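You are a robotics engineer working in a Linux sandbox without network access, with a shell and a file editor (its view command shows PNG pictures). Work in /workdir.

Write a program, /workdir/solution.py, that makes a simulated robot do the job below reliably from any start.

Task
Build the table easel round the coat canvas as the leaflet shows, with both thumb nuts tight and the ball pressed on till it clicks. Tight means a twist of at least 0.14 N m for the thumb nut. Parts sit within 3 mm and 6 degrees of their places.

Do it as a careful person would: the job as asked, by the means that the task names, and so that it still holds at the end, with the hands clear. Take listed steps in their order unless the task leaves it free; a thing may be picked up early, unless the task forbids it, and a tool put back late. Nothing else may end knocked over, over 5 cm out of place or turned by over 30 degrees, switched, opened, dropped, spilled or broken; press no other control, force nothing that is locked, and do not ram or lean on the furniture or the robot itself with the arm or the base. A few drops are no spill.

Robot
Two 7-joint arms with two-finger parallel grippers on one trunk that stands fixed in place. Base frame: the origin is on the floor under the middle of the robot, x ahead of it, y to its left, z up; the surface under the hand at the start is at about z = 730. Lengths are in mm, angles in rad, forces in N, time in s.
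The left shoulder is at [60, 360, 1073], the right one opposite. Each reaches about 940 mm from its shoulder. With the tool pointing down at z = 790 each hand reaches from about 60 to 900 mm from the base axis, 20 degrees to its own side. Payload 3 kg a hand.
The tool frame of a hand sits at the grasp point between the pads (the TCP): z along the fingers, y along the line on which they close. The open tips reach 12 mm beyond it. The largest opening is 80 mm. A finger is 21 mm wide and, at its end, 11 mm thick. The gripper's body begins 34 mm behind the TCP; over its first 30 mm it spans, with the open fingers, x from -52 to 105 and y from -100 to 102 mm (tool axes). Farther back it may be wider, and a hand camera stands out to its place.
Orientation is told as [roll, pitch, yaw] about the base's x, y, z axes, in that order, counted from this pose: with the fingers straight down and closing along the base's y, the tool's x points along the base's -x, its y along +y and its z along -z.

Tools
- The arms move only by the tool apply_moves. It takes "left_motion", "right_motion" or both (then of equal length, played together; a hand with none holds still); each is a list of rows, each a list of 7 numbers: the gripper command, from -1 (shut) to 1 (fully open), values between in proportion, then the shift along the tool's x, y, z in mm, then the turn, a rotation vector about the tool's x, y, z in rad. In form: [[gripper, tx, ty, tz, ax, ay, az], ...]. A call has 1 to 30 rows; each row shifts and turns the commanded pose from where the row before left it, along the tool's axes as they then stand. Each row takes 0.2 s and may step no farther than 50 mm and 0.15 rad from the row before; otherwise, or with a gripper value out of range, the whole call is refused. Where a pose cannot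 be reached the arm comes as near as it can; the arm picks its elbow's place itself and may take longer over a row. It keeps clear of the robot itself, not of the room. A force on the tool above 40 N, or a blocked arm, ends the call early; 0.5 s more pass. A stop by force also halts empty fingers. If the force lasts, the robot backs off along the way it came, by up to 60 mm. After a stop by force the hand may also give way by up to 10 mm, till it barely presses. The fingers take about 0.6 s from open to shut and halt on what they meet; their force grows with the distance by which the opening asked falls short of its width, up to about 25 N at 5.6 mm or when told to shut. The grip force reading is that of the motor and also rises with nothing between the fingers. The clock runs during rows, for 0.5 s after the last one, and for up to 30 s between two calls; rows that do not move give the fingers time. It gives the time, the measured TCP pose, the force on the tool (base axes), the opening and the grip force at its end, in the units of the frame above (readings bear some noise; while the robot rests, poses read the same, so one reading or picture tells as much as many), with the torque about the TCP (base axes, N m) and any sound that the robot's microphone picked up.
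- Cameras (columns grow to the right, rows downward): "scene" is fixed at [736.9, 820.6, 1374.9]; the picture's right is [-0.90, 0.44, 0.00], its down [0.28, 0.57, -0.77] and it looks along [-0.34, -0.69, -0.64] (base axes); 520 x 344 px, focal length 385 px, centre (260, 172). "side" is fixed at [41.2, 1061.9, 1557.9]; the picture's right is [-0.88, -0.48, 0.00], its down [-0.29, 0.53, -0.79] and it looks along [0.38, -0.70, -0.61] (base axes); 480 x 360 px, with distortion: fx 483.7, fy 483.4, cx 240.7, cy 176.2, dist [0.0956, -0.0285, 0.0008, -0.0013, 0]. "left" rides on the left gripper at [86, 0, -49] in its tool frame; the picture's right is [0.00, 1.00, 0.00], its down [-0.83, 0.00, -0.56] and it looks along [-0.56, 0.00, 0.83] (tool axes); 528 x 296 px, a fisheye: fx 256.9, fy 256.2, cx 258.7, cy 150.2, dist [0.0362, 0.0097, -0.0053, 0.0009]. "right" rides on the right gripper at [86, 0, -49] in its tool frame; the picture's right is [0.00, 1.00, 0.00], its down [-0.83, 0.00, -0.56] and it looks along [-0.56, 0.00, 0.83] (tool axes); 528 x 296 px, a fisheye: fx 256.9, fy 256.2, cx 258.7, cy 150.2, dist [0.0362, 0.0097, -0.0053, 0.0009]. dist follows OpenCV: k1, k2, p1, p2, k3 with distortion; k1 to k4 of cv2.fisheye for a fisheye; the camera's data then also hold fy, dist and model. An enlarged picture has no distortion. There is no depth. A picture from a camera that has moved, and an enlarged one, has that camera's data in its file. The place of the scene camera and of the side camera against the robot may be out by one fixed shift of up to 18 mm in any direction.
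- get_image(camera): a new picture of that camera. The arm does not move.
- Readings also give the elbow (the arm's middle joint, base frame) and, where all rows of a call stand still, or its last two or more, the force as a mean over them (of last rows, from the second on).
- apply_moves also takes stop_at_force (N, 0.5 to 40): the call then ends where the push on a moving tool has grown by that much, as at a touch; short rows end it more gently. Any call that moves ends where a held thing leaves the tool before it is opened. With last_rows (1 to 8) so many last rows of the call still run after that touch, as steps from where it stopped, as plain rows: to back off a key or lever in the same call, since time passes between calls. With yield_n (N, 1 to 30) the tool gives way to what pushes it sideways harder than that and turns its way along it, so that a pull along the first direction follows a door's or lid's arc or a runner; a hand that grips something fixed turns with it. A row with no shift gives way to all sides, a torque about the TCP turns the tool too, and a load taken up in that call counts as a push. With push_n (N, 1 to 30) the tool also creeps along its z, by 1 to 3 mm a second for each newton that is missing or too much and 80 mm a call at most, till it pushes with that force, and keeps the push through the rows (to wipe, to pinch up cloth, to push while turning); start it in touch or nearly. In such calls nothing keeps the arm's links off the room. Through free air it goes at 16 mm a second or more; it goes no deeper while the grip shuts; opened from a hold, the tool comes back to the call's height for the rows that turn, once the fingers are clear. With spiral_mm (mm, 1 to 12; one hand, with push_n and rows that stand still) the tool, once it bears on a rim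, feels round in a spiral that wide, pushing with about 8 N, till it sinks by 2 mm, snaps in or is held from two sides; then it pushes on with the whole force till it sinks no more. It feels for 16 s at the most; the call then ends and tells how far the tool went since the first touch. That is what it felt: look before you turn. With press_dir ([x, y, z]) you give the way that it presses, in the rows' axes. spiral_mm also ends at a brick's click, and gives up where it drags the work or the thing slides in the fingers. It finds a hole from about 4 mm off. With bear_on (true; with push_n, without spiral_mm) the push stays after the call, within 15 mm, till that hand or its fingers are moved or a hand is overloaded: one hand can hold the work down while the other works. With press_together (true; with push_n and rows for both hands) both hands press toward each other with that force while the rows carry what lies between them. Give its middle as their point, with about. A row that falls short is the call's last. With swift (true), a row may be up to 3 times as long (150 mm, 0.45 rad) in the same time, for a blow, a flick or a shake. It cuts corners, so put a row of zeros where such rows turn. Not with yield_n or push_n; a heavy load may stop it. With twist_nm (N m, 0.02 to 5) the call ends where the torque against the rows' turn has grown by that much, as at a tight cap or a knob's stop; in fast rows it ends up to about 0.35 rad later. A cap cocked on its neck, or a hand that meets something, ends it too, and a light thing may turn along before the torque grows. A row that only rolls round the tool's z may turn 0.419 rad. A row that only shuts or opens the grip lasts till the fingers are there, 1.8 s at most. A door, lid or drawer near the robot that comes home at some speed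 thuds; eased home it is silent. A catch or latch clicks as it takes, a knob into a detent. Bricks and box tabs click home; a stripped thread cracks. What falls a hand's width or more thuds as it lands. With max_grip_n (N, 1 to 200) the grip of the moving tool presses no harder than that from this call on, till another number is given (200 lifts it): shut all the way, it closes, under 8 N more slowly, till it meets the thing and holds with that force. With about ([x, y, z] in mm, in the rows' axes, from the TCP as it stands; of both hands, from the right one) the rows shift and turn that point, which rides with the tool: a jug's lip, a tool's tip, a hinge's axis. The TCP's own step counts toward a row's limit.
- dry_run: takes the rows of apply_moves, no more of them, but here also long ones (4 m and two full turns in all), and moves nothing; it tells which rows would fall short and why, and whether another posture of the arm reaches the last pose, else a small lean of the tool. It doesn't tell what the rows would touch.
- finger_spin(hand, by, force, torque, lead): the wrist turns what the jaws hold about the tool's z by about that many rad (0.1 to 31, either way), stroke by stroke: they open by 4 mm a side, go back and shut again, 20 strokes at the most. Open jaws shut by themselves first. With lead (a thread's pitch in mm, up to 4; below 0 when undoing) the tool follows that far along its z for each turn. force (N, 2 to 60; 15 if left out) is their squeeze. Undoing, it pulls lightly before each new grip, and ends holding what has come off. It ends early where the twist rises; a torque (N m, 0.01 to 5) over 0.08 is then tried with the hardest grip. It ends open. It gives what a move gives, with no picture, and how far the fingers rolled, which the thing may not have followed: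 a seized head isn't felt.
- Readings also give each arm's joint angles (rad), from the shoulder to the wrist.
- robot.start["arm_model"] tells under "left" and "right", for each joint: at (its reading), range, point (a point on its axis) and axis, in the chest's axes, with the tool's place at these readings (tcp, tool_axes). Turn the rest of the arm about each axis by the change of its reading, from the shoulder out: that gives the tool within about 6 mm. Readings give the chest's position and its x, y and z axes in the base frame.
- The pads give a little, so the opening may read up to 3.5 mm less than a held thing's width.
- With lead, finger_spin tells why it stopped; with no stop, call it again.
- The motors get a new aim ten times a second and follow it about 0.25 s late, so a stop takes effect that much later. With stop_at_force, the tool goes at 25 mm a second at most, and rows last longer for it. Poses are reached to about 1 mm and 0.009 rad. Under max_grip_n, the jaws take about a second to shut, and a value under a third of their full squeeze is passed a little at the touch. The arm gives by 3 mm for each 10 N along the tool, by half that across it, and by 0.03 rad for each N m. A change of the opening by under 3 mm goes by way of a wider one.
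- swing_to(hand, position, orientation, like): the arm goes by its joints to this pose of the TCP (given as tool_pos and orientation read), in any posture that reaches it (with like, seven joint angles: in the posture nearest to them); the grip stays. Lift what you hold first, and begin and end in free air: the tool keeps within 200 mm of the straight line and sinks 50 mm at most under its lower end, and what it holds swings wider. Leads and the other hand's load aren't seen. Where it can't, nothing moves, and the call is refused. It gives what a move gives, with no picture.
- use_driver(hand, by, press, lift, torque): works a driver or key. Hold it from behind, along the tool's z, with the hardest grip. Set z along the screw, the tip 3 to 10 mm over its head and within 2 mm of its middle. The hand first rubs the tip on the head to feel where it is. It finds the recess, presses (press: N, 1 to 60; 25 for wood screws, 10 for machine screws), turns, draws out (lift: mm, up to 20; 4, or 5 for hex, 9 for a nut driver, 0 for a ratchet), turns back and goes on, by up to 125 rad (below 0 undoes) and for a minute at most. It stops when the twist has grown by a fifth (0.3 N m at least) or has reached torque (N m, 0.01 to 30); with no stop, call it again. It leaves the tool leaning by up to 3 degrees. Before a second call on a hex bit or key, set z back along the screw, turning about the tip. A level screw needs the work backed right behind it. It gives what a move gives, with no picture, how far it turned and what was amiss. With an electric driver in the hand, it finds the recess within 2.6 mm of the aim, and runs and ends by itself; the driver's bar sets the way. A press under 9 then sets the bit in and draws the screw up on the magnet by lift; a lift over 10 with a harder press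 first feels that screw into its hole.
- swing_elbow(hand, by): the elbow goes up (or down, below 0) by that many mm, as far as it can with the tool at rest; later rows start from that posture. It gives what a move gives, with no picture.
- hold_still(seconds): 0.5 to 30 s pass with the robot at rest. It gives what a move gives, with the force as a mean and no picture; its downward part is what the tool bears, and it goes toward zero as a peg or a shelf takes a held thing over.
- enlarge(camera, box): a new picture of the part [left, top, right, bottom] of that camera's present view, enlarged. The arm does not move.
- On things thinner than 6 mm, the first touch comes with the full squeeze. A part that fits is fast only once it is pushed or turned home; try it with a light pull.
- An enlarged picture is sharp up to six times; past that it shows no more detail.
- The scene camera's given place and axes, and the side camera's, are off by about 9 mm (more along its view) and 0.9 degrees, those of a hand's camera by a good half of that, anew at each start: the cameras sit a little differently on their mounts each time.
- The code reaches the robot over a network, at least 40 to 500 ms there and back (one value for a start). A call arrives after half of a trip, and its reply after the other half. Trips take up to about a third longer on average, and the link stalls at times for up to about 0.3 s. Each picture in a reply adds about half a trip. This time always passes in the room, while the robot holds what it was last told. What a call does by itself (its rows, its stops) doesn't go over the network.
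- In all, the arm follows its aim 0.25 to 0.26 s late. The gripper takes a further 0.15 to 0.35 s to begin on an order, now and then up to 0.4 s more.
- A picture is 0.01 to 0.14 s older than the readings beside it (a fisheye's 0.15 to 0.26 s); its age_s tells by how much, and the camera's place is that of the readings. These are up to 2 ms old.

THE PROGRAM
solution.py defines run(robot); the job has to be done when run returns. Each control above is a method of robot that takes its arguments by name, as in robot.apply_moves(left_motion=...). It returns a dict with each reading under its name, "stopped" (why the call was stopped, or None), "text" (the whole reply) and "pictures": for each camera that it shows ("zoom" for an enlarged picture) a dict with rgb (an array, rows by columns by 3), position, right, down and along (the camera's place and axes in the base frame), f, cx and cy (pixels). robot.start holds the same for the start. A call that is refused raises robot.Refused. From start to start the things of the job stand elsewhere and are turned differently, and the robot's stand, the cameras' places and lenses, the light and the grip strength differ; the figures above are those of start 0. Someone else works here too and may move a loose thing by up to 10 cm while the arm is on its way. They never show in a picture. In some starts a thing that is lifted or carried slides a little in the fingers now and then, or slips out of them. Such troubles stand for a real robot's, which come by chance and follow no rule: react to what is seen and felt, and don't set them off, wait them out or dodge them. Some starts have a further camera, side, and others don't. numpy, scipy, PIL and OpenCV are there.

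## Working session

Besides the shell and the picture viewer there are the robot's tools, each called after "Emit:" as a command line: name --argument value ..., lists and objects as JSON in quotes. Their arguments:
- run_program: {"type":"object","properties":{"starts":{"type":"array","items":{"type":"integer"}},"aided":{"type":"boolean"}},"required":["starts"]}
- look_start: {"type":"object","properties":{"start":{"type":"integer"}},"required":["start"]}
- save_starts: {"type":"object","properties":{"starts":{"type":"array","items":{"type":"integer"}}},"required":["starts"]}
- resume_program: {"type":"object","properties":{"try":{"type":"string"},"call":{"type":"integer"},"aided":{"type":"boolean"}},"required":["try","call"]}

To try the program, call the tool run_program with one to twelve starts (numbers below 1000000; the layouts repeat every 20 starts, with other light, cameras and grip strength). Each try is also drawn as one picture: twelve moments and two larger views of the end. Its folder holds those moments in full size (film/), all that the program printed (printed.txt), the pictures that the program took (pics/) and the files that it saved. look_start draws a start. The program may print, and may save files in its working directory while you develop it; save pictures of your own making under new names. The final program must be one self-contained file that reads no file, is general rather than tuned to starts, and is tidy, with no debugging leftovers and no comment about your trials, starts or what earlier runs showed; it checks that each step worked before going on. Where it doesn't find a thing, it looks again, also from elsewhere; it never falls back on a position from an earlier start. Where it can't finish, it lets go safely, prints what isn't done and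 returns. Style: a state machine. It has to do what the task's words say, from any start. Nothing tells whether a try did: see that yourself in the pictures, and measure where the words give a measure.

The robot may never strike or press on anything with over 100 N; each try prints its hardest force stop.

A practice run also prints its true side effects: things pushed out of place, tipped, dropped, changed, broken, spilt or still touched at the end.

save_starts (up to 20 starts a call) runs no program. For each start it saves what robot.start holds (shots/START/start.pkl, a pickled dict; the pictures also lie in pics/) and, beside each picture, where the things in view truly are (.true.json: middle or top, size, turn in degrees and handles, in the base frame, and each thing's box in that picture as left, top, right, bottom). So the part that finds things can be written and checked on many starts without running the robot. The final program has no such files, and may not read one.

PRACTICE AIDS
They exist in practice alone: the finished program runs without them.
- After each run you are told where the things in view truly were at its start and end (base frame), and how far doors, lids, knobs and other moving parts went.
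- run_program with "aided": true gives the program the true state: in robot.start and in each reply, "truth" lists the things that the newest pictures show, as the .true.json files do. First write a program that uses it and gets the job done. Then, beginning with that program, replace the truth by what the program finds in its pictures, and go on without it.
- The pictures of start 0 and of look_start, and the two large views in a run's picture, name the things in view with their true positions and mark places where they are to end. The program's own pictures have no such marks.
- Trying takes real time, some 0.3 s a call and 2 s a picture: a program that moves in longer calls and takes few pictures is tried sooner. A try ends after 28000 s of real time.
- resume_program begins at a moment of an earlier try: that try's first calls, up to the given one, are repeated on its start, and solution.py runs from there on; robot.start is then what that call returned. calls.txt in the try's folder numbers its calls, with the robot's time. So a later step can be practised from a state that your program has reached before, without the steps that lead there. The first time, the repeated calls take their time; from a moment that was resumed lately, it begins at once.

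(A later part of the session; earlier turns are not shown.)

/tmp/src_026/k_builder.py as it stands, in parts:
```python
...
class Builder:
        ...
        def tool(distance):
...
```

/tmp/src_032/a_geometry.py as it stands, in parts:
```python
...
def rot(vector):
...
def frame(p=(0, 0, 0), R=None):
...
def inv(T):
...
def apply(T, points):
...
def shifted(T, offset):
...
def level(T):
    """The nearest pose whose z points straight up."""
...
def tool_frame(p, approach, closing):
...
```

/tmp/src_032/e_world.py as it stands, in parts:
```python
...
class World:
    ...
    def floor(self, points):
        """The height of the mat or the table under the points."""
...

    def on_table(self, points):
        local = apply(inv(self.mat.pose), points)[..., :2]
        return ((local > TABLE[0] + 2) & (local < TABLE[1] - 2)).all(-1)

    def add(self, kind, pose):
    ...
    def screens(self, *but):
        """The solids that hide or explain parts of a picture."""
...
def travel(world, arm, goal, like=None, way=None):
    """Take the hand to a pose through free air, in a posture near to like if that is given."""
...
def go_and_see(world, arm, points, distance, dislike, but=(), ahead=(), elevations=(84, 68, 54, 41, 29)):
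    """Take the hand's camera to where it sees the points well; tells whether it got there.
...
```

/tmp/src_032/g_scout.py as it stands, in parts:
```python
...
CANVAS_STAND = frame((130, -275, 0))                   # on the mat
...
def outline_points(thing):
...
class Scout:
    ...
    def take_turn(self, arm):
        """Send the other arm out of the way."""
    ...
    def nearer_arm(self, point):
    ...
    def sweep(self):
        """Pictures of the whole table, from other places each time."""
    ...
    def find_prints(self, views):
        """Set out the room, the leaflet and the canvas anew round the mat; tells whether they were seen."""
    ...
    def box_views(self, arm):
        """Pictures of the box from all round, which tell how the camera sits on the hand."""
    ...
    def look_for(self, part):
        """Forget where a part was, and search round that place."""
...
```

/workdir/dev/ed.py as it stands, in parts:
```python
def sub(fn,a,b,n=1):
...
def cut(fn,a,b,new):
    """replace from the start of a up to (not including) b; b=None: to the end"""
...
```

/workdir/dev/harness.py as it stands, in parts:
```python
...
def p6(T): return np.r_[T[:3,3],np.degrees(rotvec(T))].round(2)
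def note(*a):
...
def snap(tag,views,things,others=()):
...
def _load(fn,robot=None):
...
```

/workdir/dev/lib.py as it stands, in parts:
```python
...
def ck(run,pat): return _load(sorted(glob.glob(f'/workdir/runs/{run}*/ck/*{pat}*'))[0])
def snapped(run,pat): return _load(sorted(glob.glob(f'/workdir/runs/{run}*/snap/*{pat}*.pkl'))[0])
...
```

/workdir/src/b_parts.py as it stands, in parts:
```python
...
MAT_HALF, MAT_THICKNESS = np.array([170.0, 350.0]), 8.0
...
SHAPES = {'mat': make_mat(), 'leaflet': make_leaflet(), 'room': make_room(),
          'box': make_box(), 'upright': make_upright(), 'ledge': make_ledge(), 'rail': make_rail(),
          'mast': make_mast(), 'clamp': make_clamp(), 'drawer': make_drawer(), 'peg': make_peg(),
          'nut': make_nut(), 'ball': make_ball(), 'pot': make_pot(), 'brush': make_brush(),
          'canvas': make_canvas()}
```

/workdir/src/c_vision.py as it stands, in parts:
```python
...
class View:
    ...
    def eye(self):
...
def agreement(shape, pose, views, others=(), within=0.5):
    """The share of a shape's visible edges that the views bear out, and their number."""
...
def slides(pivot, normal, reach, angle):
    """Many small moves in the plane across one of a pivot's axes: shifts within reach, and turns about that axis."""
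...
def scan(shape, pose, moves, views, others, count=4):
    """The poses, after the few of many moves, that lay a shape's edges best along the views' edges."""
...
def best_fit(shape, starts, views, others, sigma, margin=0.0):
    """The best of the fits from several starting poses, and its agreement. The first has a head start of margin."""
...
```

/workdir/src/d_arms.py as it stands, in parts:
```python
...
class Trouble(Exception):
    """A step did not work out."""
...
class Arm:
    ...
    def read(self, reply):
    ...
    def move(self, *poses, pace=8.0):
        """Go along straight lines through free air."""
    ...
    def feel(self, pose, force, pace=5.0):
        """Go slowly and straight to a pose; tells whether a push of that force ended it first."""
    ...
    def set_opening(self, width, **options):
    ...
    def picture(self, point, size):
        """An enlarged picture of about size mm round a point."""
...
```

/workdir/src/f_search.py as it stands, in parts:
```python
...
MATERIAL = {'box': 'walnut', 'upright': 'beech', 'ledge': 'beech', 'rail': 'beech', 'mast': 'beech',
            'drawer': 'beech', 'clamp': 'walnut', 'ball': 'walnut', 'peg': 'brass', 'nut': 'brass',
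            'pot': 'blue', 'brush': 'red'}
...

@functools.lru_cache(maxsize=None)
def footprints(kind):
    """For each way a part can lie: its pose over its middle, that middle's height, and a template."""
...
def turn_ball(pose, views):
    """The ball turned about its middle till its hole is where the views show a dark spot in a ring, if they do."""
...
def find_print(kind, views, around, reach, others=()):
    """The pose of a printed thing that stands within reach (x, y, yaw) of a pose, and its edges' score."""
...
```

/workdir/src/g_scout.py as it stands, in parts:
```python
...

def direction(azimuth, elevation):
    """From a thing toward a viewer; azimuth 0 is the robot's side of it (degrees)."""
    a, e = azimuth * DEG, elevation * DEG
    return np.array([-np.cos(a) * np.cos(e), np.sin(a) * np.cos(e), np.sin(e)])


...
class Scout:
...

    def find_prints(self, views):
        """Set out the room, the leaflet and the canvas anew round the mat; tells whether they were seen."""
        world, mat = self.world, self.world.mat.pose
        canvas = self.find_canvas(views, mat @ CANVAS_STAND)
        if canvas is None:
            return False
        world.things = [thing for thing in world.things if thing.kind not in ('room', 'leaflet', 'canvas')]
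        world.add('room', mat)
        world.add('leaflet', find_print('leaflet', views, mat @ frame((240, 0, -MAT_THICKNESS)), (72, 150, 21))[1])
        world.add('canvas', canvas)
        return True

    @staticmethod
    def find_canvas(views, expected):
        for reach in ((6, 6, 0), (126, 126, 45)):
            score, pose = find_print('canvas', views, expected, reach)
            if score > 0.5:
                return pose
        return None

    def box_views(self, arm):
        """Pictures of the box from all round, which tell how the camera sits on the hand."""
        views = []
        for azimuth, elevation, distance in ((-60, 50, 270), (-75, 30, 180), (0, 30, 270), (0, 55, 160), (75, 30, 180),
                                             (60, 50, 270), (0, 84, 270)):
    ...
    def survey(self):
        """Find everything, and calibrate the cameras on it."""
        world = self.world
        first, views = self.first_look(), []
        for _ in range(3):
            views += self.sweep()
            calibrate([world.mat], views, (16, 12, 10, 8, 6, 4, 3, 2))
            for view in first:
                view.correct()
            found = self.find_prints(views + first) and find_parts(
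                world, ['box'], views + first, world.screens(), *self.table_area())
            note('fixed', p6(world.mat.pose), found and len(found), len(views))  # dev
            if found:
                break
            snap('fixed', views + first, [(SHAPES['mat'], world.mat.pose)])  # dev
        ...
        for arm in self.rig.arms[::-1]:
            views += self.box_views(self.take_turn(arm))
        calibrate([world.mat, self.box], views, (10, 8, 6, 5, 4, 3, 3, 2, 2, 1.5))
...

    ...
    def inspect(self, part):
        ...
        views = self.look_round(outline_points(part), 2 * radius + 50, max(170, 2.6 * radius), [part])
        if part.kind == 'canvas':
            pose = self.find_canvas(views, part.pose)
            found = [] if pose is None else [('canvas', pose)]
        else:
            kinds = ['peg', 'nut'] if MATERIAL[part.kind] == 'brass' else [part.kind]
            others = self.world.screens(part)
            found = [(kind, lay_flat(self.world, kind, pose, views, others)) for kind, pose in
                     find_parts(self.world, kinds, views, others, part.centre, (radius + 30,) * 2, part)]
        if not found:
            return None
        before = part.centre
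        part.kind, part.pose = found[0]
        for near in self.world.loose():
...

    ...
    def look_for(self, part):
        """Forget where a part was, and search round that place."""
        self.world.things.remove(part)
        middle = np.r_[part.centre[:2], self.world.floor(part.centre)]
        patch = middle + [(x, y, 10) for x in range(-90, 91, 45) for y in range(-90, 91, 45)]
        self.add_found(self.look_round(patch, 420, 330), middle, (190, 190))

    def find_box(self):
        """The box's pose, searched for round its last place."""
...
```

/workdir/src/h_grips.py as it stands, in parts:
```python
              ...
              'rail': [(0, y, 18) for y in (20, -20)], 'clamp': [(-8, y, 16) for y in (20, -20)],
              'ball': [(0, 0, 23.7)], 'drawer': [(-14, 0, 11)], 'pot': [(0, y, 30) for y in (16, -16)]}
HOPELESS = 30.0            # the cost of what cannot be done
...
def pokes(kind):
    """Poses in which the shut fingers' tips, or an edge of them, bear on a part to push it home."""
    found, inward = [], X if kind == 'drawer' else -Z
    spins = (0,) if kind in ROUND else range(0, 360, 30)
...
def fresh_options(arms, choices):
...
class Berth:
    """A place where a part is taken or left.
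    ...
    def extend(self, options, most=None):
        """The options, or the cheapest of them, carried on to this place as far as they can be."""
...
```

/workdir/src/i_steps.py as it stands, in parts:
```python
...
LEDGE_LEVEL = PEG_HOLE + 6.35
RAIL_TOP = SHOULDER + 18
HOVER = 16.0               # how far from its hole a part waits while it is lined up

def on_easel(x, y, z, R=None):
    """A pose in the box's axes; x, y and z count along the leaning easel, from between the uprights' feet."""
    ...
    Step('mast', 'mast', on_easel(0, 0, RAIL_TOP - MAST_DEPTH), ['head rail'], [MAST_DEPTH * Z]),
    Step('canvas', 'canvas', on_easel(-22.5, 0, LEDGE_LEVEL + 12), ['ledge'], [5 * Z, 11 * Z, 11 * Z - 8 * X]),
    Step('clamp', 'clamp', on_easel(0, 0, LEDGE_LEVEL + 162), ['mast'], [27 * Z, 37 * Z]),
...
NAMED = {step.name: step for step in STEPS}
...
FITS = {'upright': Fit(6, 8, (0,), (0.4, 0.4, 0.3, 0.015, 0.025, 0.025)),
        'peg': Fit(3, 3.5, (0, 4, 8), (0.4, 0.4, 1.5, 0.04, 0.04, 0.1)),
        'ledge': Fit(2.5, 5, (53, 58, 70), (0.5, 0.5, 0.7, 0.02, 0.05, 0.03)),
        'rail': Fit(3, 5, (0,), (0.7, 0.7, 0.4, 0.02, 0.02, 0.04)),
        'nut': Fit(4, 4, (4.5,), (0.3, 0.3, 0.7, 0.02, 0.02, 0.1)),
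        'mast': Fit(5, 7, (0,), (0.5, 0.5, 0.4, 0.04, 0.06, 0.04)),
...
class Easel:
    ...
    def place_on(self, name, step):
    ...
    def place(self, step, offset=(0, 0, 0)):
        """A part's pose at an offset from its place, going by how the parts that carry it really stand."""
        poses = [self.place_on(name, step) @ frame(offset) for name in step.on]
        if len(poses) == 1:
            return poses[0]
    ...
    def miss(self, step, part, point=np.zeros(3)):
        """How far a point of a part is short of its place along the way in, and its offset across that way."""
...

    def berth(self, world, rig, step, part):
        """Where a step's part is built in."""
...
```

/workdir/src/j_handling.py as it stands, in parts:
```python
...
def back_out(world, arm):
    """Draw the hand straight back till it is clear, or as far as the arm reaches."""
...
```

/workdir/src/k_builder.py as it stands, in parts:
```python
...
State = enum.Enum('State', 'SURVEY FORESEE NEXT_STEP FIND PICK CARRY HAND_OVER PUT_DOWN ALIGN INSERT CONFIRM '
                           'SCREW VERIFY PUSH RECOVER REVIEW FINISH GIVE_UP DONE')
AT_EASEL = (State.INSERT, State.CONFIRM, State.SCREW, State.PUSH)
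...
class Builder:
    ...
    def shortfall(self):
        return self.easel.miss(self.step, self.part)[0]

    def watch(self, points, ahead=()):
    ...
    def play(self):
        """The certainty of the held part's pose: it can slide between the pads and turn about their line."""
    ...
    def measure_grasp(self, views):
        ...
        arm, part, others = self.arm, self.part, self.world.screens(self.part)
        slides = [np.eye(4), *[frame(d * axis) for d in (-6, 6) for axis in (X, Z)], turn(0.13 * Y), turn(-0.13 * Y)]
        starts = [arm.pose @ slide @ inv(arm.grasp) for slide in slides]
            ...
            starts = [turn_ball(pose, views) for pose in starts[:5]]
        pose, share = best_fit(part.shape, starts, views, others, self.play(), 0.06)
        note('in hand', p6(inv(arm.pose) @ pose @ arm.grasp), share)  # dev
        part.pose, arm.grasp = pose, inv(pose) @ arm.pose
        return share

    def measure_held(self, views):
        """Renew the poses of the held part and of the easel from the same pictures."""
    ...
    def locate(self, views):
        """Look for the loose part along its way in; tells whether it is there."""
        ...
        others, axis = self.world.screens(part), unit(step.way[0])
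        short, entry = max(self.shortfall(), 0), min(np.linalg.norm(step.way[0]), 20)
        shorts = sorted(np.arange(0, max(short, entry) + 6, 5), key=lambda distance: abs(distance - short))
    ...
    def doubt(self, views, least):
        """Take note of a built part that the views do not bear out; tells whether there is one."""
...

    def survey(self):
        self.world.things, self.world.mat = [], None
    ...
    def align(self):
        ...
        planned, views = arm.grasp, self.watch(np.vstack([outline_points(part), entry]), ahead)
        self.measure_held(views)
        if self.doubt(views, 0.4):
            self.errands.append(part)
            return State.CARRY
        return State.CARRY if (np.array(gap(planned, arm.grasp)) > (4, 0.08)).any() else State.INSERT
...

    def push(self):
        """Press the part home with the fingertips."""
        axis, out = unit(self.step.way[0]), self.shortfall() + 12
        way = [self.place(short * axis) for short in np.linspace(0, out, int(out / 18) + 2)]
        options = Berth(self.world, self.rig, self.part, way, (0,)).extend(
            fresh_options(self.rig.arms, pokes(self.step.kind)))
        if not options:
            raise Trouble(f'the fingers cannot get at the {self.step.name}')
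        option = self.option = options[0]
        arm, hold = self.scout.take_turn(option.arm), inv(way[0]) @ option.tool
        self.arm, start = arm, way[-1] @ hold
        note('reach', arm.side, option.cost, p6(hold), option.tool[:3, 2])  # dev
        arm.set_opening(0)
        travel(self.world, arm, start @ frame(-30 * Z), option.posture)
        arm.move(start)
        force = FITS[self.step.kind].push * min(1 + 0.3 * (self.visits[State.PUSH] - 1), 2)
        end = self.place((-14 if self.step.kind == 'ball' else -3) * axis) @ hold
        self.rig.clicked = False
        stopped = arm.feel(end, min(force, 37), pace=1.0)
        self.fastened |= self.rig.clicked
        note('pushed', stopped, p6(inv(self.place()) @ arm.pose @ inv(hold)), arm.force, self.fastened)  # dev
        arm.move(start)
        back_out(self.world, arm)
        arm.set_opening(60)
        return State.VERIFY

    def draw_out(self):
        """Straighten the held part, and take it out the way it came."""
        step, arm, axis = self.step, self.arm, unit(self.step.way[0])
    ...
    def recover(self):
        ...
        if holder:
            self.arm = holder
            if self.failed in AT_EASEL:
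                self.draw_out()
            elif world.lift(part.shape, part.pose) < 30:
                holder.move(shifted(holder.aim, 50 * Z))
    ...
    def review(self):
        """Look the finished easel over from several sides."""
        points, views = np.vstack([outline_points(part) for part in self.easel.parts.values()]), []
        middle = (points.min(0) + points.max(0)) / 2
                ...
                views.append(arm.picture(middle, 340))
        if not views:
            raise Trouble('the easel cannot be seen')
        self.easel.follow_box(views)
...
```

```bash
cd /workdir; python3 - <<'E'
exec(open('/workdir/dev/ed.py').read())
# ---- scout
cut('g_scout.py','''    def find_prints(self, views):''','''    def survey(self):''','''    def find_prints(self, views):
        """Set out the room, the leaflet and the canvas anew round the mat; tells whether they were seen."""
        world, mat = self.world, self.world.mat.pose
        canvas = find_canvas(views, mat @ CANVAS_STAND, 0.5)
        if canvas is None:
            return False
        world.things = [thing for thing in world.things if thing.kind not in ('room', 'leaflet', 'canvas')]
        world.add('room', mat)
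        world.add('leaflet', find_print('leaflet', views, mat @ frame((240, 0, -MAT_THICKNESS)), (72, 150, 21))[1])
        world.add('canvas', canvas)
        return True

    def views_from(self, arm, stations, things, size):
        """Pictures of some things, from as near as the hand gets to each azimuth, elevation and distance."""
        points, views = np.vstack([outline_points(thing) for thing in things]), []
        self.take_turn(arm)
        for azimuth, elevation, distance in stations:
            wish = direction(azimuth, elevation)
            if go_and_see(self.world, arm, points, distance,
                          lambda directions: 3 * np.linalg.norm(directions - wish, axis=1), things):
                views.append(arm.picture((points.min(0) + points.max(0)) / 2, size))
        return views

''')
sub('g_scout.py',"views += self.box_views(self.take_turn(arm))","views += self.views_from(arm, ROUND_THE_BOX, [self.box], 290)")
sub('g_scout.py','''

def direction(azimuth''','''# The views that tell how a camera sits on its hand: azimuth, elevation, distance.
ROUND_THE_BOX = ((-60, 50, 270), (-75, 30, 180), (0, 30, 270), (0, 55, 160), (75, 30, 180), (60, 50, 270), (0, 84, 270))


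def direction(azimuth''')
sub('g_scout.py','''        if part.kind == 'canvas':
            pose = self.find_canvas(views, part.pose)
            found = [] if pose is None else [('canvas', pose)]
        else:
            kinds = ['peg', 'nut'] if MATERIAL[part.kind] == 'brass' else [part.kind]
            others = self.world.screens(part)
''','''        others = self.world.screens(part)
        if part.kind == 'canvas':
            share, pose = find_print('canvas', views, self.world.stood(part.pose), (6, 6, 3), others)
            found = [('canvas', pose)] * bool(share > 0.6)
        else:
            kinds = ['peg', 'nut'] if MATERIAL[part.kind] == 'brass' else [part.kind]
''')
sub('g_scout.py','''        """Forget where a part was, and search round that place."""
        self.world.things.remove(part)
''','''        """Forget where a part was, and search round that place."""
        if part.kind == 'canvas':
            return self.look_for_canvas(part)
        self.world.things.remove(part)
''')
sub('g_scout.py','''    def find_box(self):''','''    def look_for_canvas(self, canvas):
        """Search from the front for the canvas standing upright, round its last place and round its stand."""
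        for place in (self.world.stood(canvas.pose), self.world.mat.pose @ CANVAS_STAND):
            canvas.pose = place
            views = self.views_from(self.nearer_arm(canvas.centre), ((-35, 35, 380), (35, 35, 380)), [canvas], 430)
            snap('canvas', views, [(canvas.shape, place)])  # dev
            pose = find_canvas(views, place, 0.6, self.world.screens(canvas))
            if pose is not None:
                canvas.pose = self.world.stood(pose)
                return

    def find_box(self):''')
sub('e_world.py','''    def on_table(self, points):''','''    def stood(self, pose):
        """The nearest pose that is upright, with its origin on the mat or the table."""
        return shifted(level(pose), (self.floor(pose[:3, 3]) - pose[2, 3]) * Z)

    def on_table(self, points):''')
s=open('/workdir/src/f_search.py').read()
open('/workdir/src/f_search.py','w').write(s.rstrip('\n')+'''


def find_canvas(views, expected, least, others=()):
    """The pose of the canvas standing at or round the expected one, if that share of its edges is seen; or None."""
    for reach in ((6, 6, 0), (126, 126, 45)):
        share, pose = find_print('canvas', views, expected, reach, others)
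        if share > least:
            return pose
    return None
''')
# ---- builder
cut('k_builder.py','''        points, views = np.vstack([outline_points(part) for part in self.easel.parts.values()]), []''','''        if not views:
            raise Trouble('the easel cannot''','''        views = [view for arm in self.rig.arms[::-1] for view in self.scout.views_from(
            arm, [(azimuth * arm.outward[1], 30, 330) for azimuth in (15, 85)], self.easel.parts.values(), 340)]
''')
cut('k_builder.py','''        slides = [np.eye(4), *[frame''','''        pose, share = best_fit(part.shape, starts, views, others, self.play()''','''        starts = [part.pose, *scan(part.shape, part.pose, slides(arm.pose, Y, 21, 0.3), views, others)]
        if part.kind == 'ball':
            starts = [turn_ball(pose, views) for pose in starts]
''')
sub('k_builder.py','''        part.pose, arm.grasp = pose, inv(pose) @ arm.pose
        return share
''','''        part.pose, arm.grasp = pose, inv(pose) @ arm.pose
''')
sub('k_builder.py','''        self.measure_held(views)
        if self.doubt(views, 0.4):''','''        self.measure_held(views)
        if agreement(part.shape, part.pose, views, self.world.screens(part), 0.7)[0] < 0.5:
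            raise Trouble(f'the {step.name} is not seen to lie squarely in the fingers')
        if self.doubt(views, 0.4):''')
sub('k_builder.py','''        return self.easel.miss(self.step, self.part)[0]
''','''        return self.easel.shortfall(self.step, self.part)
''')
sub('k_builder.py','''short, entry = max(self.shortfall(), 0), min''','''short, entry = max(self.easel.miss(step, part)[0], 0), min''')
cut('k_builder.py','''    def push(self):''','''    def draw_out(self):''','''    def push(self):
        """Press the part home with the fingertips. A canvas that is in the clamp's way is tipped back first."""
        easel, step, part = self.easel, self.step, self.part
        if step.kind == 'clamp' and easel.shortfall(NAMED['canvas'], easel.parts['canvas']) > 1.5:
            step, part = NAMED['canvas'], easel.parts['canvas']
        axis, out = -push_direction(step.kind), easel.shortfall(step, part) + 12
        way = [easel.place(step, short * axis) for short in np.linspace(0, out, int(out / 18) + 2)]
        options = Berth(self.world, self.rig, part, way, (0,)).extend(fresh_options(self.rig.arms, pokes(step.kind)))
        if not options:
            raise Trouble(f'the fingers cannot get at the {step.name}')
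        option = self.option = options[0]
        arm, hold = self.scout.take_turn(option.arm), inv(way[0]) @ option.tool
        self.arm, start = arm, way[-1] @ hold
        note('reach', arm.side, option.cost, p6(hold), option.tool[:3, 2])  # dev
        arm.set_opening(0)
        travel(self.world, arm, start @ frame(-30 * Z), option.posture)
        arm.move(start)
        force = min(FITS[step.kind].push * min(1 + 0.3 * (self.visits[State.PUSH] - 1), 2), 37)
        self.rig.clicked = False
        arm.feel(easel.place(step, (-14 if step.kind == 'ball' else -3) * axis) @ hold, force, pace=1.0)
        self.fastened |= self.rig.clicked
        note('pushed', p6(inv(easel.place(step)) @ arm.pose @ inv(hold)), arm.force, self.fastened)  # dev
        arm.move(start)
        back_out(self.world, arm)
        arm.set_opening(60)
        return State.VERIFY

''')
sub('k_builder.py','''            self.arm = holder
            if self.failed in AT_EASEL:''','''            self.arm = holder
            if self.failed is State.INSERT and part.kind == 'clamp':     # drawing it off might lift the mast as well
                return State.CONFIRM
            if self.failed in AT_EASEL:''')
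# ---- grips
sub('h_grips.py',"""'drawer': [(-14, 0, 11)], 'pot': [(0, y, 30) for y in (16, -16)]}""","""'drawer': [(-14, 0, 11)], 'pot': [(0, y, 30) for y in (16, -16)],
              'canvas': [(-8, y, 60) for y in (20, -20)]}""")
sub('h_grips.py','''@functools.lru_cache(maxsize=None)
def pokes(kind):''','''def push_direction(kind):
    return X if kind in ('drawer', 'canvas') else -Z


@functools.lru_cache(maxsize=None)
def pokes(kind):''')
sub('h_grips.py',"found, inward = [], X if kind == 'drawer' else -Z","found, inward = [], push_direction(kind)")
# ---- steps
sub('i_steps.py',"on_easel(-22.5, 0, LEDGE_LEVEL + 12)","on_easel(-22, 0, LEDGE_LEVEL + 12)")
sub('i_steps.py','''        poses = [self.place_on(name, step) @ frame(offset) for name in step.on]
''','''        if step.kind == 'canvas':                          # it leans toward the head rail, however the ledge droops
            foot, head = self.place_on('ledge', step), apply(self.place_on('head rail', step), CANVAS_HEAD)
            return tool_frame(foot[:3, 3], head - foot[:3, 3], foot[:3, 1]) @ frame(offset)
        poses = [self.place_on(name, step) @ frame(offset) for name in step.on]
''')
sub('i_steps.py','''    def berth(self, world, rig, step, part):''','''    def shortfall(self, step, part):
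        """How far a part is from being home. The canvas is also short of it while it stands too steep."""
        depth, aside = self.miss(step, part, CANVAS_HEAD * (step.kind == 'canvas'))
        return max(depth, -aside[0]) if step.kind == 'canvas' else depth

    def berth(self, world, rig, step, part):''')
sub('i_steps.py','''HOVER = 16.0''','''CANVAS_HEAD = 100 * Z      # where the canvas meets the head rail
HOVER = 16.0''')
E
grep -n "^class Builder" -A3 src/k_builder.py | head -3; cat build.py
cat > dev/s_canvas.py <<'E'
start=re.search(r'start(\d+)',os.getcwd()).group(1)
o=_load(glob.glob(f'/workdir/runs/034_start{start}/ck/*FORESEE*')[0],b.rig.robot)
b.world.things,b.world.mat=o.world.things,o.world.mat; b.scout.box=o.scout.box
for a,c in zip(b.rig.arms,o.rig.arms): a.camera=c.camera
c=next(t for t in b.world.things if t.kind=='canvas'); true=c.pose
snap('sweep',b.scout.sweep(),[(c.shape,true)])
for d,yaw in (((-70,60,0),0.3),((-20,-90,0),-0.5)):
    c.pose=true@frame(d,rot(yaw*Z)); b.scout.look_for(c); print(p6(inv(true)@c.pose))
E
python3 build.py dev script=/workdir/dev/s_canvas.py
```

```text
11:class Builder:
12-    """Builds the easel step by step. Each state is a method that gives the next state."""
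13-
"""build.py -> final solution.py ; build.py dev [key=value ...] -> with harness (stop=regex, resume=ckfile, state=, script=)"""
import glob,sys,json,re,os
text='\n\n'.join(open(f).read() for f in sorted(glob.glob('/workdir/src/*.py')))
if sys.argv[1:]:
    text+='\n\n'+open('/workdir/dev/harness.py').read(); cfg={'resume':{}}
    for a in sys.argv[2:]:
        k,v=a.split('=',1)
        if k=='resume':
            run,pat=v.split(':'); f=sorted(glob.glob(f'/workdir/runs/{run}*/ck/*{pat}*'))
            f=f[0]; cfg['resume'][re.search(r'start(\d+)',f).group(1)]=f; print('try',f.split('/')[3],'call',int(os.path.basename(f).split('_')[0]),os.path.basename(f))
        else: cfg[k]='/workdir/'+v if k=='script' else v
    json.dump(cfg,open('/workdir/dev/cfg.json','w'))
else: text=''.join(l for l in text.splitlines(True) if not l.rstrip().endswith('# dev'))
compile(text,'solution.py','exec')
open('/workdir/solution.py','w').write(text)
print(len(text.splitlines()),'lines')
3287 lines
```

Emit:
run_program --starts '[44,49,57,59]'

```text
start 44: the program ran to its end; ended at 0 s after 0 calls; force stops 0; side effects: none; picture: runs/035_start44/film.png
truly, at the start (base frame, mm): easel upright middle [515.0, 317.0, 753.0], turned 108.0 degrees; brass peg middle [534.0, -48.0, 744.0], turned -114.0 degrees; easel upright middle [567.0, 317.0, 753.0], turned 108.0 degrees; brass peg middle [440.0, -237.0, 750.0], turned 45.0 degrees; easel ledge middle [641.0, 294.0, 746.0], turned -80.0 degrees; head rail middle [715.0, 315.0, 747.0], turned -90.0 degrees; easel mast middle [775.0, 316.0, 755.0], turned 154.0 degrees; coat canvas middle [770.0, -195.0, 813.0], turned -90.0 degrees; canvas clamp middle [828.0, -253.0, 742.0], turned 136.0 degrees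; pencil drawer middle [506.0, 19.0, 749.0], turned 98.0 degrees; blue water pot middle [647.0, -129.0, 753.0], turned 25.0 degrees; short red brush middle [693.0, -145.0, 751.0], turned -180.0 degrees; thumb nut middle [605.0, -321.0, 737.0], turned -148.0 degrees; thumb nut middle [578.0, -247.0, 745.0], turned 30.0 degrees; ball finial middle [683.0, -246.0, 750.0], turned 91.0 degrees; easel box middle [687.0, 80.0, 770.0], turned -90.0 degrees
truly, at the end (base frame, mm): easel upright middle [515.0, 317.0, 753.0], turned 108.0 degrees; brass peg middle [534.0, -48.0, 744.0], turned -114.0 degrees; easel upright middle [567.0, 317.0, 753.0], turned 108.0 degrees; brass peg middle [440.0, -237.0, 750.0], turned 45.0 degrees; easel ledge middle [641.0, 294.0, 746.0], turned -80.0 degrees; head rail middle [715.0, 315.0, 747.0], turned -90.0 degrees; easel mast middle [775.0, 316.0, 755.0], turned 154.0 degrees; coat canvas middle [770.0, -195.0, 813.0], turned -90.0 degrees; canvas clamp middle [828.0, -253.0, 742.0], turned 136.0 degrees; pencil drawer middle [506.0, 19.0, 749.0], turned 98.0 degrees; blue water pot middle [647.0, -129.0, 753.0], turned 25.0 degrees; short red brush middle [693.0, -145.0, 751.0], turned -180.0 degrees; thumb nut middle [605.0, -321.0, 737.0], turned -148.0 degrees; thumb nut middle [578.0, -247.0, 745.0], turned 30.0 degrees; ball finial middle [683.0, -246.0, 750.0], turned 91.0 degrees; easel box middle [687.0, 80.0, 770.0], turned -90.0 degrees
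Traceback (most recent call last):
  File "solution.py", line 3284, in run
    if cfg.get('script'): exec(open(cfg['script']).read(),{**globals(),'b':b})
                               ~~~~^^^^^^^^^^^^^^^
FileNotFoundError: [Errno 2] No such file or directory: '/workdir//workdir/dev/s_canvas.py'

start 49: the program ran to its end; ended at 0 s after 0 calls; force stops 0; side effects: none; picture: runs/035_start49/film.png
truly, at the start (base frame, mm): easel upright middle [365.0, 217.0, 753.0], turned 102.0 degrees; brass peg middle [402.0, -363.0, 744.0], turned -29.0 degrees; easel upright middle [417.0, 217.0, 753.0], turned 102.0 degrees; brass peg middle [458.0, -258.0, 744.0], turned 35.0 degrees; easel ledge middle [371.0, 64.0, 746.0], turned -18.0 degrees; head rail middle [614.0, 306.0, 747.0], turned 11.0 degrees; easel mast middle [625.0, 216.0, 755.0], turned 142.0 degrees; coat canvas middle [620.0, -295.0, 813.0], turned -90.0 degrees; canvas clamp middle [699.0, -292.0, 738.0], turned 110.0 degrees; pencil drawer middle [354.0, -203.0, 749.0], turned 116.0 degrees; blue water pot middle [422.0, -494.0, 745.0], turned 139.0 degrees; short red brush middle [543.0, -245.0, 751.0], turned -180.0 degrees; thumb nut middle [357.0, -102.0, 745.0], turned 43.0 degrees; thumb nut middle [428.0, -50.0, 745.0], turned 152.0 degrees; ball finial middle [370.0, -13.0, 750.0], turned 24.0 degrees; easel box middle [538.0, -20.0, 770.0], turned -90.0 degrees
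truly, at the end (base frame, mm): easel upright middle [365.0, 217.0, 753.0], turned 102.0 degrees; brass peg middle [402.0, -363.0, 744.0], turned -29.0 degrees; easel upright middle [417.0, 217.0, 753.0], turned 102.0 degrees; brass peg middle [458.0, -258.0, 744.0], turned 35.0 degrees; easel ledge middle [371.0, 64.0, 746.0], turned -18.0 degrees; head rail middle [614.0, 306.0, 747.0], turned 11.0 degrees; easel mast middle [625.0, 216.0, 755.0], turned 142.0 degrees; coat canvas middle [620.0, -295.0, 813.0], turned -90.0 degrees; canvas clamp middle [699.0, -292.0, 738.0], turned 110.0 degrees; pencil drawer middle [354.0, -203.0, 749.0], turned 116.0 degrees; blue water pot middle [422.0, -494.0, 745.0], turned 139.0 degrees; short red brush middle [543.0, -245.0, 751.0], turned -180.0 degrees; thumb nut middle [357.0, -102.0, 745.0], turned 43.0 degrees; thumb nut middle [428.0, -50.0, 745.0], turned 152.0 degrees; ball finial middle [370.0, -13.0, 750.0], turned 24.0 degrees; easel box middle [538.0, -20.0, 770.0], turned -90.0 degrees
Traceback (most recent call last):
  File "solution.py", line 3284, in run
    if cfg.get('script'): exec(open(cfg['script']).read(),{**globals(),'b':b})
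                               ~~~~^^^^^^^^^^^^^^^
FileNotFoundError: [Errno 2] No such file or directory: '/workdir//workdir/dev/s_canvas.py'

start 57: the program ran to its end; ended at 0 s after 0 calls; force stops 0; side effects: none; picture: runs/035_start57/film.png
truly, at the start (base frame, mm): easel upright middle [515.0, 367.0, 753.0], turned 108.0 degrees; brass peg middle [467.0, -61.0, 744.0], turned -92.0 degrees; easel upright middle [567.0, 367.0, 753.0], turned 108.0 degrees; brass peg middle [598.0, -255.0, 750.0], turned -54.0 degrees; easel ledge middle [643.0, 344.0, 746.0], turned 102.0 degrees; head rail middle [715.0, 365.0, 747.0], turned -90.0 degrees; easel mast middle [775.0, 366.0, 755.0], turned 156.0 degrees; coat canvas middle [770.0, -145.0, 813.0], turned -90.0 degrees; canvas clamp middle [677.0, -207.0, 745.0], turned 180.0 degrees; pencil drawer middle [520.0, 181.0, 749.0], turned 175.0 degrees; blue water pot middle [782.0, -276.0, 745.0], turned 154.0 degrees; short red brush middle [693.0, -95.0, 751.0], turned -180.0 degrees; thumb nut middle [727.0, -202.0, 745.0], turned -26.0 degrees; thumb nut middle [479.0, 77.0, 745.0], turned 13.0 degrees; ball finial middle [558.0, 83.0, 750.0], turned -82.0 degrees; easel box middle [687.0, 130.0, 770.0], turned -90.0 degrees
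truly, at the end (base frame, mm): easel upright middle [515.0, 367.0, 753.0], turned 108.0 degrees; brass peg middle [467.0, -61.0, 744.0], turned -92.0 degrees; easel upright middle [567.0, 367.0, 753.0], turned 108.0 degrees; brass peg middle [598.0, -255.0, 750.0], turned -54.0 degrees; easel ledge middle [643.0, 344.0, 746.0], turned 102.0 degrees; head rail middle [715.0, 365.0, 747.0], turned -90.0 degrees; easel mast middle [775.0, 366.0, 755.0], turned 156.0 degrees; coat canvas middle [770.0, -145.0, 813.0], turned -90.0 degrees; canvas clamp middle [677.0, -207.0, 745.0], turned 180.0 degrees; pencil drawer middle [520.0, 181.0, 749.0], turned 175.0 degrees; blue water pot middle [782.0, -276.0, 745.0], turned 154.0 degrees; short red brush middle [693.0, -95.0, 751.0], turned -180.0 degrees; thumb nut middle [727.0, -202.0, 745.0], turned -26.0 degrees; thumb nut middle [479.0, 77.0, 745.0], turned 13.0 degrees; ball finial middle [558.0, 83.0, 750.0], turned -82.0 degrees; easel box middle [687.0, 130.0, 770.0], turned -90.0 degrees
Traceback (most recent call last):
  File "solution.py", line 3284, in run
    if cfg.get('script'): exec(open(cfg['script']).read(),{**globals(),'b':b})
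                               ~~~~^^^^^^^^^^^^^^^
FileNotFoundError: [Errno 2] No such file or directory: '/workdir//workdir/dev/s_canvas.py'

start 59: the program ran to its end; ended at 0 s after 0 calls; force stops 0; side effects: none; picture: runs/035_start59/film.png
truly, at the start (base frame, mm): easel upright middle [365.0, 217.0, 753.0], turned 108.0 degrees; brass peg middle [503.0, -150.0, 744.0], turned 84.0 degrees; easel upright middle [417.0, 217.0, 753.0], turned 108.0 degrees; brass peg middle [346.0, -116.0, 744.0], turned 49.0 degrees; easel ledge middle [483.0, 287.0, 746.0], turned 91.0 degrees; head rail middle [550.0, 241.0, 747.0], turned -87.0 degrees; easel mast middle [625.0, 216.0, 755.0], turned 155.0 degrees; coat canvas middle [620.0, -295.0, 813.0], turned -90.0 degrees; canvas clamp middle [364.0, -18.0, 746.0], turned 60.0 degrees; pencil drawer middle [413.0, -175.0, 749.0], turned -90.0 degrees; blue water pot middle [487.0, -369.0, 753.0], turned 171.0 degrees; short red brush middle [543.0, -245.0, 751.0], turned -180.0 degrees; thumb nut middle [310.0, -184.0, 739.0], turned 103.0 degrees; thumb nut middle [595.0, -212.0, 745.0], turned 90.0 degrees; ball finial middle [376.0, -297.0, 750.0], turned -18.0 degrees; easel leaflet middle [791.0, -96.0, 863.0], turned -84.0 degrees
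truly, at the end (base frame, mm): easel upright middle [365.0, 217.0, 753.0], turned 108.0 degrees; brass peg middle [503.0, -150.0, 744.0], turned 84.0 degrees; easel upright middle [417.0, 217.0, 753.0], turned 108.0 degrees; brass peg middle [346.0, -116.0, 744.0], turned 49.0 degrees; easel ledge middle [483.0, 287.0, 746.0], turned 91.0 degrees; head rail middle [550.0, 241.0, 747.0], turned -87.0 degrees; easel mast middle [625.0, 216.0, 755.0], turned 155.0 degrees; coat canvas middle [620.0, -295.0, 813.0], turned -90.0 degrees; canvas clamp middle [364.0, -18.0, 746.0], turned 60.0 degrees; pencil drawer middle [413.0, -175.0, 749.0], turned -90.0 degrees; blue water pot middle [487.0, -369.0, 753.0], turned 171.0 degrees; short red brush middle [543.0, -245.0, 751.0], turned -180.0 degrees; thumb nut middle [310.0, -184.0, 739.0], turned 103.0 degrees; thumb nut middle [595.0, -212.0, 745.0], turned 90.0 degrees; ball finial middle [376.0, -297.0, 750.0], turned -18.0 degrees; easel leaflet middle [791.0, -96.0, 863.0], turned -84.0 degrees
Traceback (most recent call last):
  File "solution.py", line 3284, in run
    if cfg.get('script'): exec(open(cfg['script']).read(),{**globals(),'b':b})
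                               ~~~~^^^^^^^^^^^^^^^
FileNotFoundError: [Errno 2] No such file or directory: '/workdir//workdir/dev/s_canvas.py'
```

```bash
cd /workdir; python3 build.py dev script=dev/s_canvas.py
```

```text
3287 lines
```

Emit:
run_program --starts '[44,59,57]'

```text
start 44: the program ran to its end; ended at 47 s after 38 calls; force stops 0; side effects: none; picture: runs/036_start44/film.png
truly, at the start (base frame, mm): easel upright middle [515.0, 317.0, 753.0], turned 108.0 degrees; brass peg middle [534.0, -48.0, 744.0], turned -114.0 degrees; easel upright middle [567.0, 317.0, 753.0], turned 108.0 degrees; brass peg middle [440.0, -237.0, 750.0], turned 45.0 degrees; easel ledge middle [641.0, 294.0, 746.0], turned -80.0 degrees; head rail middle [715.0, 315.0, 747.0], turned -90.0 degrees; easel mast middle [775.0, 316.0, 755.0], turned 154.0 degrees; coat canvas middle [770.0, -195.0, 813.0], turned -90.0 degrees; canvas clamp middle [828.0, -253.0, 742.0], turned 136.0 degrees; pencil drawer middle [506.0, 19.0, 749.0], turned 98.0 degrees; blue water pot middle [647.0, -129.0, 753.0], turned 25.0 degrees; short red brush middle [693.0, -145.0, 751.0], turned -180.0 degrees; thumb nut middle [605.0, -321.0, 737.0], turned -148.0 degrees; thumb nut middle [578.0, -247.0, 745.0], turned 30.0 degrees; ball finial middle [683.0, -246.0, 750.0], turned 91.0 degrees; easel box middle [687.0, 80.0, 770.0], turned -90.0 degrees
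truly, at the end (base frame, mm): easel upright middle [515.0, 317.0, 753.0], turned 108.0 degrees; brass peg middle [534.0, -48.0, 744.0], turned -114.0 degrees; easel upright middle [567.0, 317.0, 753.0], turned 108.0 degrees; brass peg middle [440.0, -237.0, 750.0], turned 45.0 degrees; easel ledge middle [641.0, 294.0, 746.0], turned -80.0 degrees; head rail middle [715.0, 315.0, 747.0], turned -90.0 degrees; easel mast middle [775.0, 316.0, 755.0], turned 154.0 degrees; coat canvas middle [770.0, -195.0, 813.0], turned -90.0 degrees; canvas clamp middle [828.0, -253.0, 742.0], turned 136.0 degrees; pencil drawer middle [506.0, 19.0, 749.0], turned 98.0 degrees; blue water pot middle [647.0, -129.0, 753.0], turned 25.0 degrees; short red brush middle [693.0, -145.0, 751.0], turned -180.0 degrees; thumb nut middle [605.0, -321.0, 737.0], turned -148.0 degrees; thumb nut middle [578.0, -247.0, 745.0], turned 30.0 degrees; ball finial middle [683.0, -246.0, 750.0], turned 91.0 degrees; easel box middle [687.0, 80.0, 770.0], turned -90.0 degrees
[-1.09  0.79 -0.6   0.1   0.16  0.15]
[-0.52  0.48 -0.61  0.1   0.16 -1.82]

start 59: the program ran to its end; ended at 50 s after 40 calls; force stops 0; side effects: none; picture: runs/036_start59/film.png
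truly, at the start (base frame, mm): easel upright middle [365.0, 217.0, 753.0], turned 108.0 degrees; brass peg middle [503.0, -150.0, 744.0], turned 84.0 degrees; easel upright middle [417.0, 217.0, 753.0], turned 108.0 degrees; brass peg middle [346.0, -116.0, 744.0], turned 49.0 degrees; easel ledge middle [483.0, 287.0, 746.0], turned 91.0 degrees; head rail middle [550.0, 241.0, 747.0], turned -87.0 degrees; easel mast middle [625.0, 216.0, 755.0], turned 155.0 degrees; coat canvas middle [620.0, -295.0, 813.0], turned -90.0 degrees; canvas clamp middle [364.0, -18.0, 746.0], turned 60.0 degrees; pencil drawer middle [413.0, -175.0, 749.0], turned -90.0 degrees; blue water pot middle [487.0, -369.0, 753.0], turned 171.0 degrees; short red brush middle [543.0, -245.0, 751.0], turned -180.0 degrees; thumb nut middle [310.0, -184.0, 739.0], turned 103.0 degrees; thumb nut middle [595.0, -212.0, 745.0], turned 90.0 degrees; ball finial middle [376.0, -297.0, 750.0], turned -18.0 degrees; easel leaflet middle [791.0, -96.0, 863.0], turned -84.0 degrees
truly, at the end (base frame, mm): easel upright middle [365.0, 217.0, 753.0], turned 108.0 degrees; brass peg middle [503.0, -150.0, 744.0], turned 84.0 degrees; easel upright middle [417.0, 217.0, 753.0], turned 108.0 degrees; brass peg middle [346.0, -116.0, 744.0], turned 49.0 degrees; easel ledge middle [483.0, 287.0, 746.0], turned 91.0 degrees; head rail middle [550.0, 241.0, 747.0], turned -87.0 degrees; easel mast middle [625.0, 216.0, 755.0], turned 155.0 degrees; coat canvas middle [620.0, -295.0, 813.0], turned -90.0 degrees; canvas clamp middle [364.0, -18.0, 746.0], turned 60.0 degrees; pencil drawer middle [413.0, -175.0, 749.0], turned -90.0 degrees; blue water pot middle [487.0, -369.0, 753.0], turned 171.0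 degrees; short red brush middle [543.0, -245.0, 751.0], turned -180.0 degrees; thumb nut middle [310.0, -184.0, 739.0], turned 103.0 degrees; thumb nut middle [595.0, -212.0, 745.0], turned 90.0 degrees; ball finial middle [376.0, -297.0, 750.0], turned -18.0 degrees; easel box middle [538.0, -20.0, 770.0], turned -90.0 degrees
[-0.97  0.92 -0.81  0.05  0.21  0.15]
[-0.52  0.73 -0.81  0.05  0.21 -1.9 ]

start 57: the program ran to its end; ended at 44 s after 38 calls; force stops 0; side effects: none; picture: runs/036_start57/film.png
truly, at the start (base frame, mm): easel upright middle [515.0, 367.0, 753.0], turned 108.0 degrees; brass peg middle [467.0, -61.0, 744.0], turned -92.0 degrees; easel upright middle [567.0, 367.0, 753.0], turned 108.0 degrees; brass peg middle [598.0, -255.0, 750.0], turned -54.0 degrees; easel ledge middle [643.0, 344.0, 746.0], turned 102.0 degrees; head rail middle [715.0, 365.0, 747.0], turned -90.0 degrees; easel mast middle [775.0, 366.0, 755.0], turned 156.0 degrees; coat canvas middle [770.0, -145.0, 813.0], turned -90.0 degrees; canvas clamp middle [677.0, -207.0, 745.0], turned 180.0 degrees; pencil drawer middle [520.0, 181.0, 749.0], turned 175.0 degrees; blue water pot middle [782.0, -276.0, 745.0], turned 154.0 degrees; short red brush middle [693.0, -95.0, 751.0], turned -180.0 degrees; thumb nut middle [727.0, -202.0, 745.0], turned -26.0 degrees; thumb nut middle [479.0, 77.0, 745.0], turned 13.0 degrees; ball finial middle [558.0, 83.0, 750.0], turned -82.0 degrees; easel box middle [687.0, 130.0, 770.0], turned -90.0 degrees
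truly, at the end (base frame, mm): easel upright middle [515.0, 367.0, 753.0], turned 108.0 degrees; brass peg middle [467.0, -61.0, 744.0], turned -92.0 degrees; easel upright middle [567.0, 367.0, 753.0], turned 108.0 degrees; brass peg middle [598.0, -255.0, 750.0], turned -54.0 degrees; easel ledge middle [643.0, 344.0, 746.0], turned 102.0 degrees; head rail middle [715.0, 365.0, 747.0], turned -90.0 degrees; easel mast middle [775.0, 366.0, 755.0], turned 156.0 degrees; coat canvas middle [770.0, -145.0, 813.0], turned -90.0 degrees; canvas clamp middle [677.0, -207.0, 745.0], turned 180.0 degrees; pencil drawer middle [520.0, 181.0, 749.0], turned 175.0 degrees; blue water pot middle [782.0, -276.0, 745.0], turned 154.0 degrees; short red brush middle [693.0, -95.0, 751.0], turned -180.0 degrees; thumb nut middle [727.0, -202.0, 745.0], turned -26.0 degrees; thumb nut middle [479.0, 77.0, 745.0], turned 13.0 degrees; ball finial middle [558.0, 83.0, 750.0], turned -82.0 degrees; easel box middle [687.0, 130.0, 770.0], turned -90.0 degrees
[-0.68  0.58  0.38  0.07  0.05 -0.29]
[-0.63  0.72  0.38  0.07  0.05 -1.93]
```

```bash
cd /workdir; cat > dev/t_canvas.py <<'E'
exec(open('/workdir/dev/lib.py').read())
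rng=np.random.default_rng(1)
for run in ('036_start44','036_start57','036_start59'):
    views,th=snapped(run,'sweep'); true=th[0][1]
    for k in range(4):
        t=time.time(); P=find_canvas(views,true@frame((*rng.uniform(-70,70,2),0),rot(rng.uniform(-.5,.5)*Z)),0.5)
        print(run,len(views),None if P is None else (p6(inv(true)@P),agreement(SHAPES['canvas'],P,views,(),1.0)),round(time.time()-t,1))
# canvas lean measured from the new place
for run in ('034_start40','034_start44','034_start46','034_start57'):
    b=ck(run,'clamp_FIND'); f=sorted(glob.glob(f'runs/{run}/snap/*VERIFY.pkl'))
    n=int(os.path.basename(sorted(glob.glob(f'runs/{run}/ck/*clamp_FIND*'))[0])[:4]); views,_=_load([x for x in f if int(os.path.basename(x)[:4])<=n][-1])
    b.step,b.part=NAMED['canvas'],b.easel.parts.pop('canvas'); before=b.shortfall()
    b.with_box=lambda v:v; b.part.pose=b.place(); b.locate(views); print(run,len(views),'was',round(before,1),'now',round(b.shortfall(),1))
    for s in (4,):
        way=[b.place(-x*X) for x in (0,8,16)]
        o=Berth(b.world,b.rig,b.part,way,(0,)).extend(fresh_options(b.rig.arms,pokes('canvas'))); print(len(pokes('canvas')),len(o),o and (o[0].cost,o[0].arm.side,o[0].tool[:3,2]))
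E
OPENBLAS_NUM_THREADS=1 python3 dev/t_canvas.py | grep -v -E "^easel"
```

```text
036_start44 12 (array([ 0.04,  0.22, -0.21, -0.02,  0.01,  0.35]), (np.float64(0.7548078464916421), 813)) 3.7
036_start44 12 (array([ 0.19,  0.13, -0.16,  0.  , -0.03,  0.33]), (np.float64(0.7545029312102541), 813)) 3.2
036_start44 12 (array([-0.  ,  0.26, -0.22, -0.02,  0.02,  0.35]), (np.float64(0.7556513586728661), 813)) 3.0
036_start44 12 (array([ 0.18,  0.13, -0.19, -0.01, -0.02,  0.34]), (np.float64(0.754475613551027), 813)) 2.7
036_start57 12 (array([-0.12,  0.45, -0.22,  0.05, -0.06,  0.02]), (np.float64(0.7558427184627866), 794)) 2.7
036_start57 12 (array([-0.12,  0.44, -0.25,  0.05, -0.06,  0.05]), (np.float64(0.7553356127626432), 792)) 3.3
036_start57 12 (array([-0.1 ,  0.44, -0.24,  0.05, -0.06,  0.05]), (np.float64(0.7554139206975017), 792)) 3.6
036_start57 12 (array([-9.96,  0.95,  0.21,  0.06, -0.01, 11.68]), (np.float64(0.5025210307611085), 823)) 1.1
036_start59 12 (array([-0.08,  0.57, -0.17, -0.01,  0.  ,  0.21]), (np.float64(0.7392769717377896), 799)) 3.6
036_start59 12 (array([-0.1 ,  0.62, -0.17,  0.  ,  0.01,  0.2 ]), (np.float64(0.7401347615367703), 799)) 3.3
036_start59 12 (array([-0.1 ,  0.62, -0.17,  0.  ,  0.01,  0.2 ]), (np.float64(0.7401701913946125), 799)) 3.5
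036_start59 12 (array([-0.11,  0.63, -0.18,  0.  ,  0.01,  0.2 ]), (np.float64(0.7397212458477893), 799)) 3.2
locate [-0.67  0.81  0.03 -0.12 -1.78  0.25] 0.8055747834827661 299
034_start40 3 was 3.8 now 3.8
294 283 (np.float64(0.5092733847566422), 'left', array([ 0.39,  0.43, -0.81]))
locate [ 0.07  0.44  0.44  0.21 -2.46 -0.09] 0.7946756167281689 244
034_start44 3 was 4.3 now 4.2
294 292 (np.float64(0.3827995588001431), 'right', array([ 0.99, -0.  , -0.15]))
locate [ 0.41 -0.68  0.66  0.04 -0.4  -0.52] 0.8337701225036007 335
034_start46 3 was 0.7 now 0.7
294 292 (np.float64(0.38463762359668874), 'right', array([ 0.99,  0.  , -0.14]))
locate [-0.11 -0.76  1.11 -0.16 -0.26 -0.74] 0.8460705512520337 419
034_start57 3 was 1.1 now 1.1
294 298 (np.float64(0.44274378540909), 'right', array([ 0.96, -0.15, -0.23]))
```

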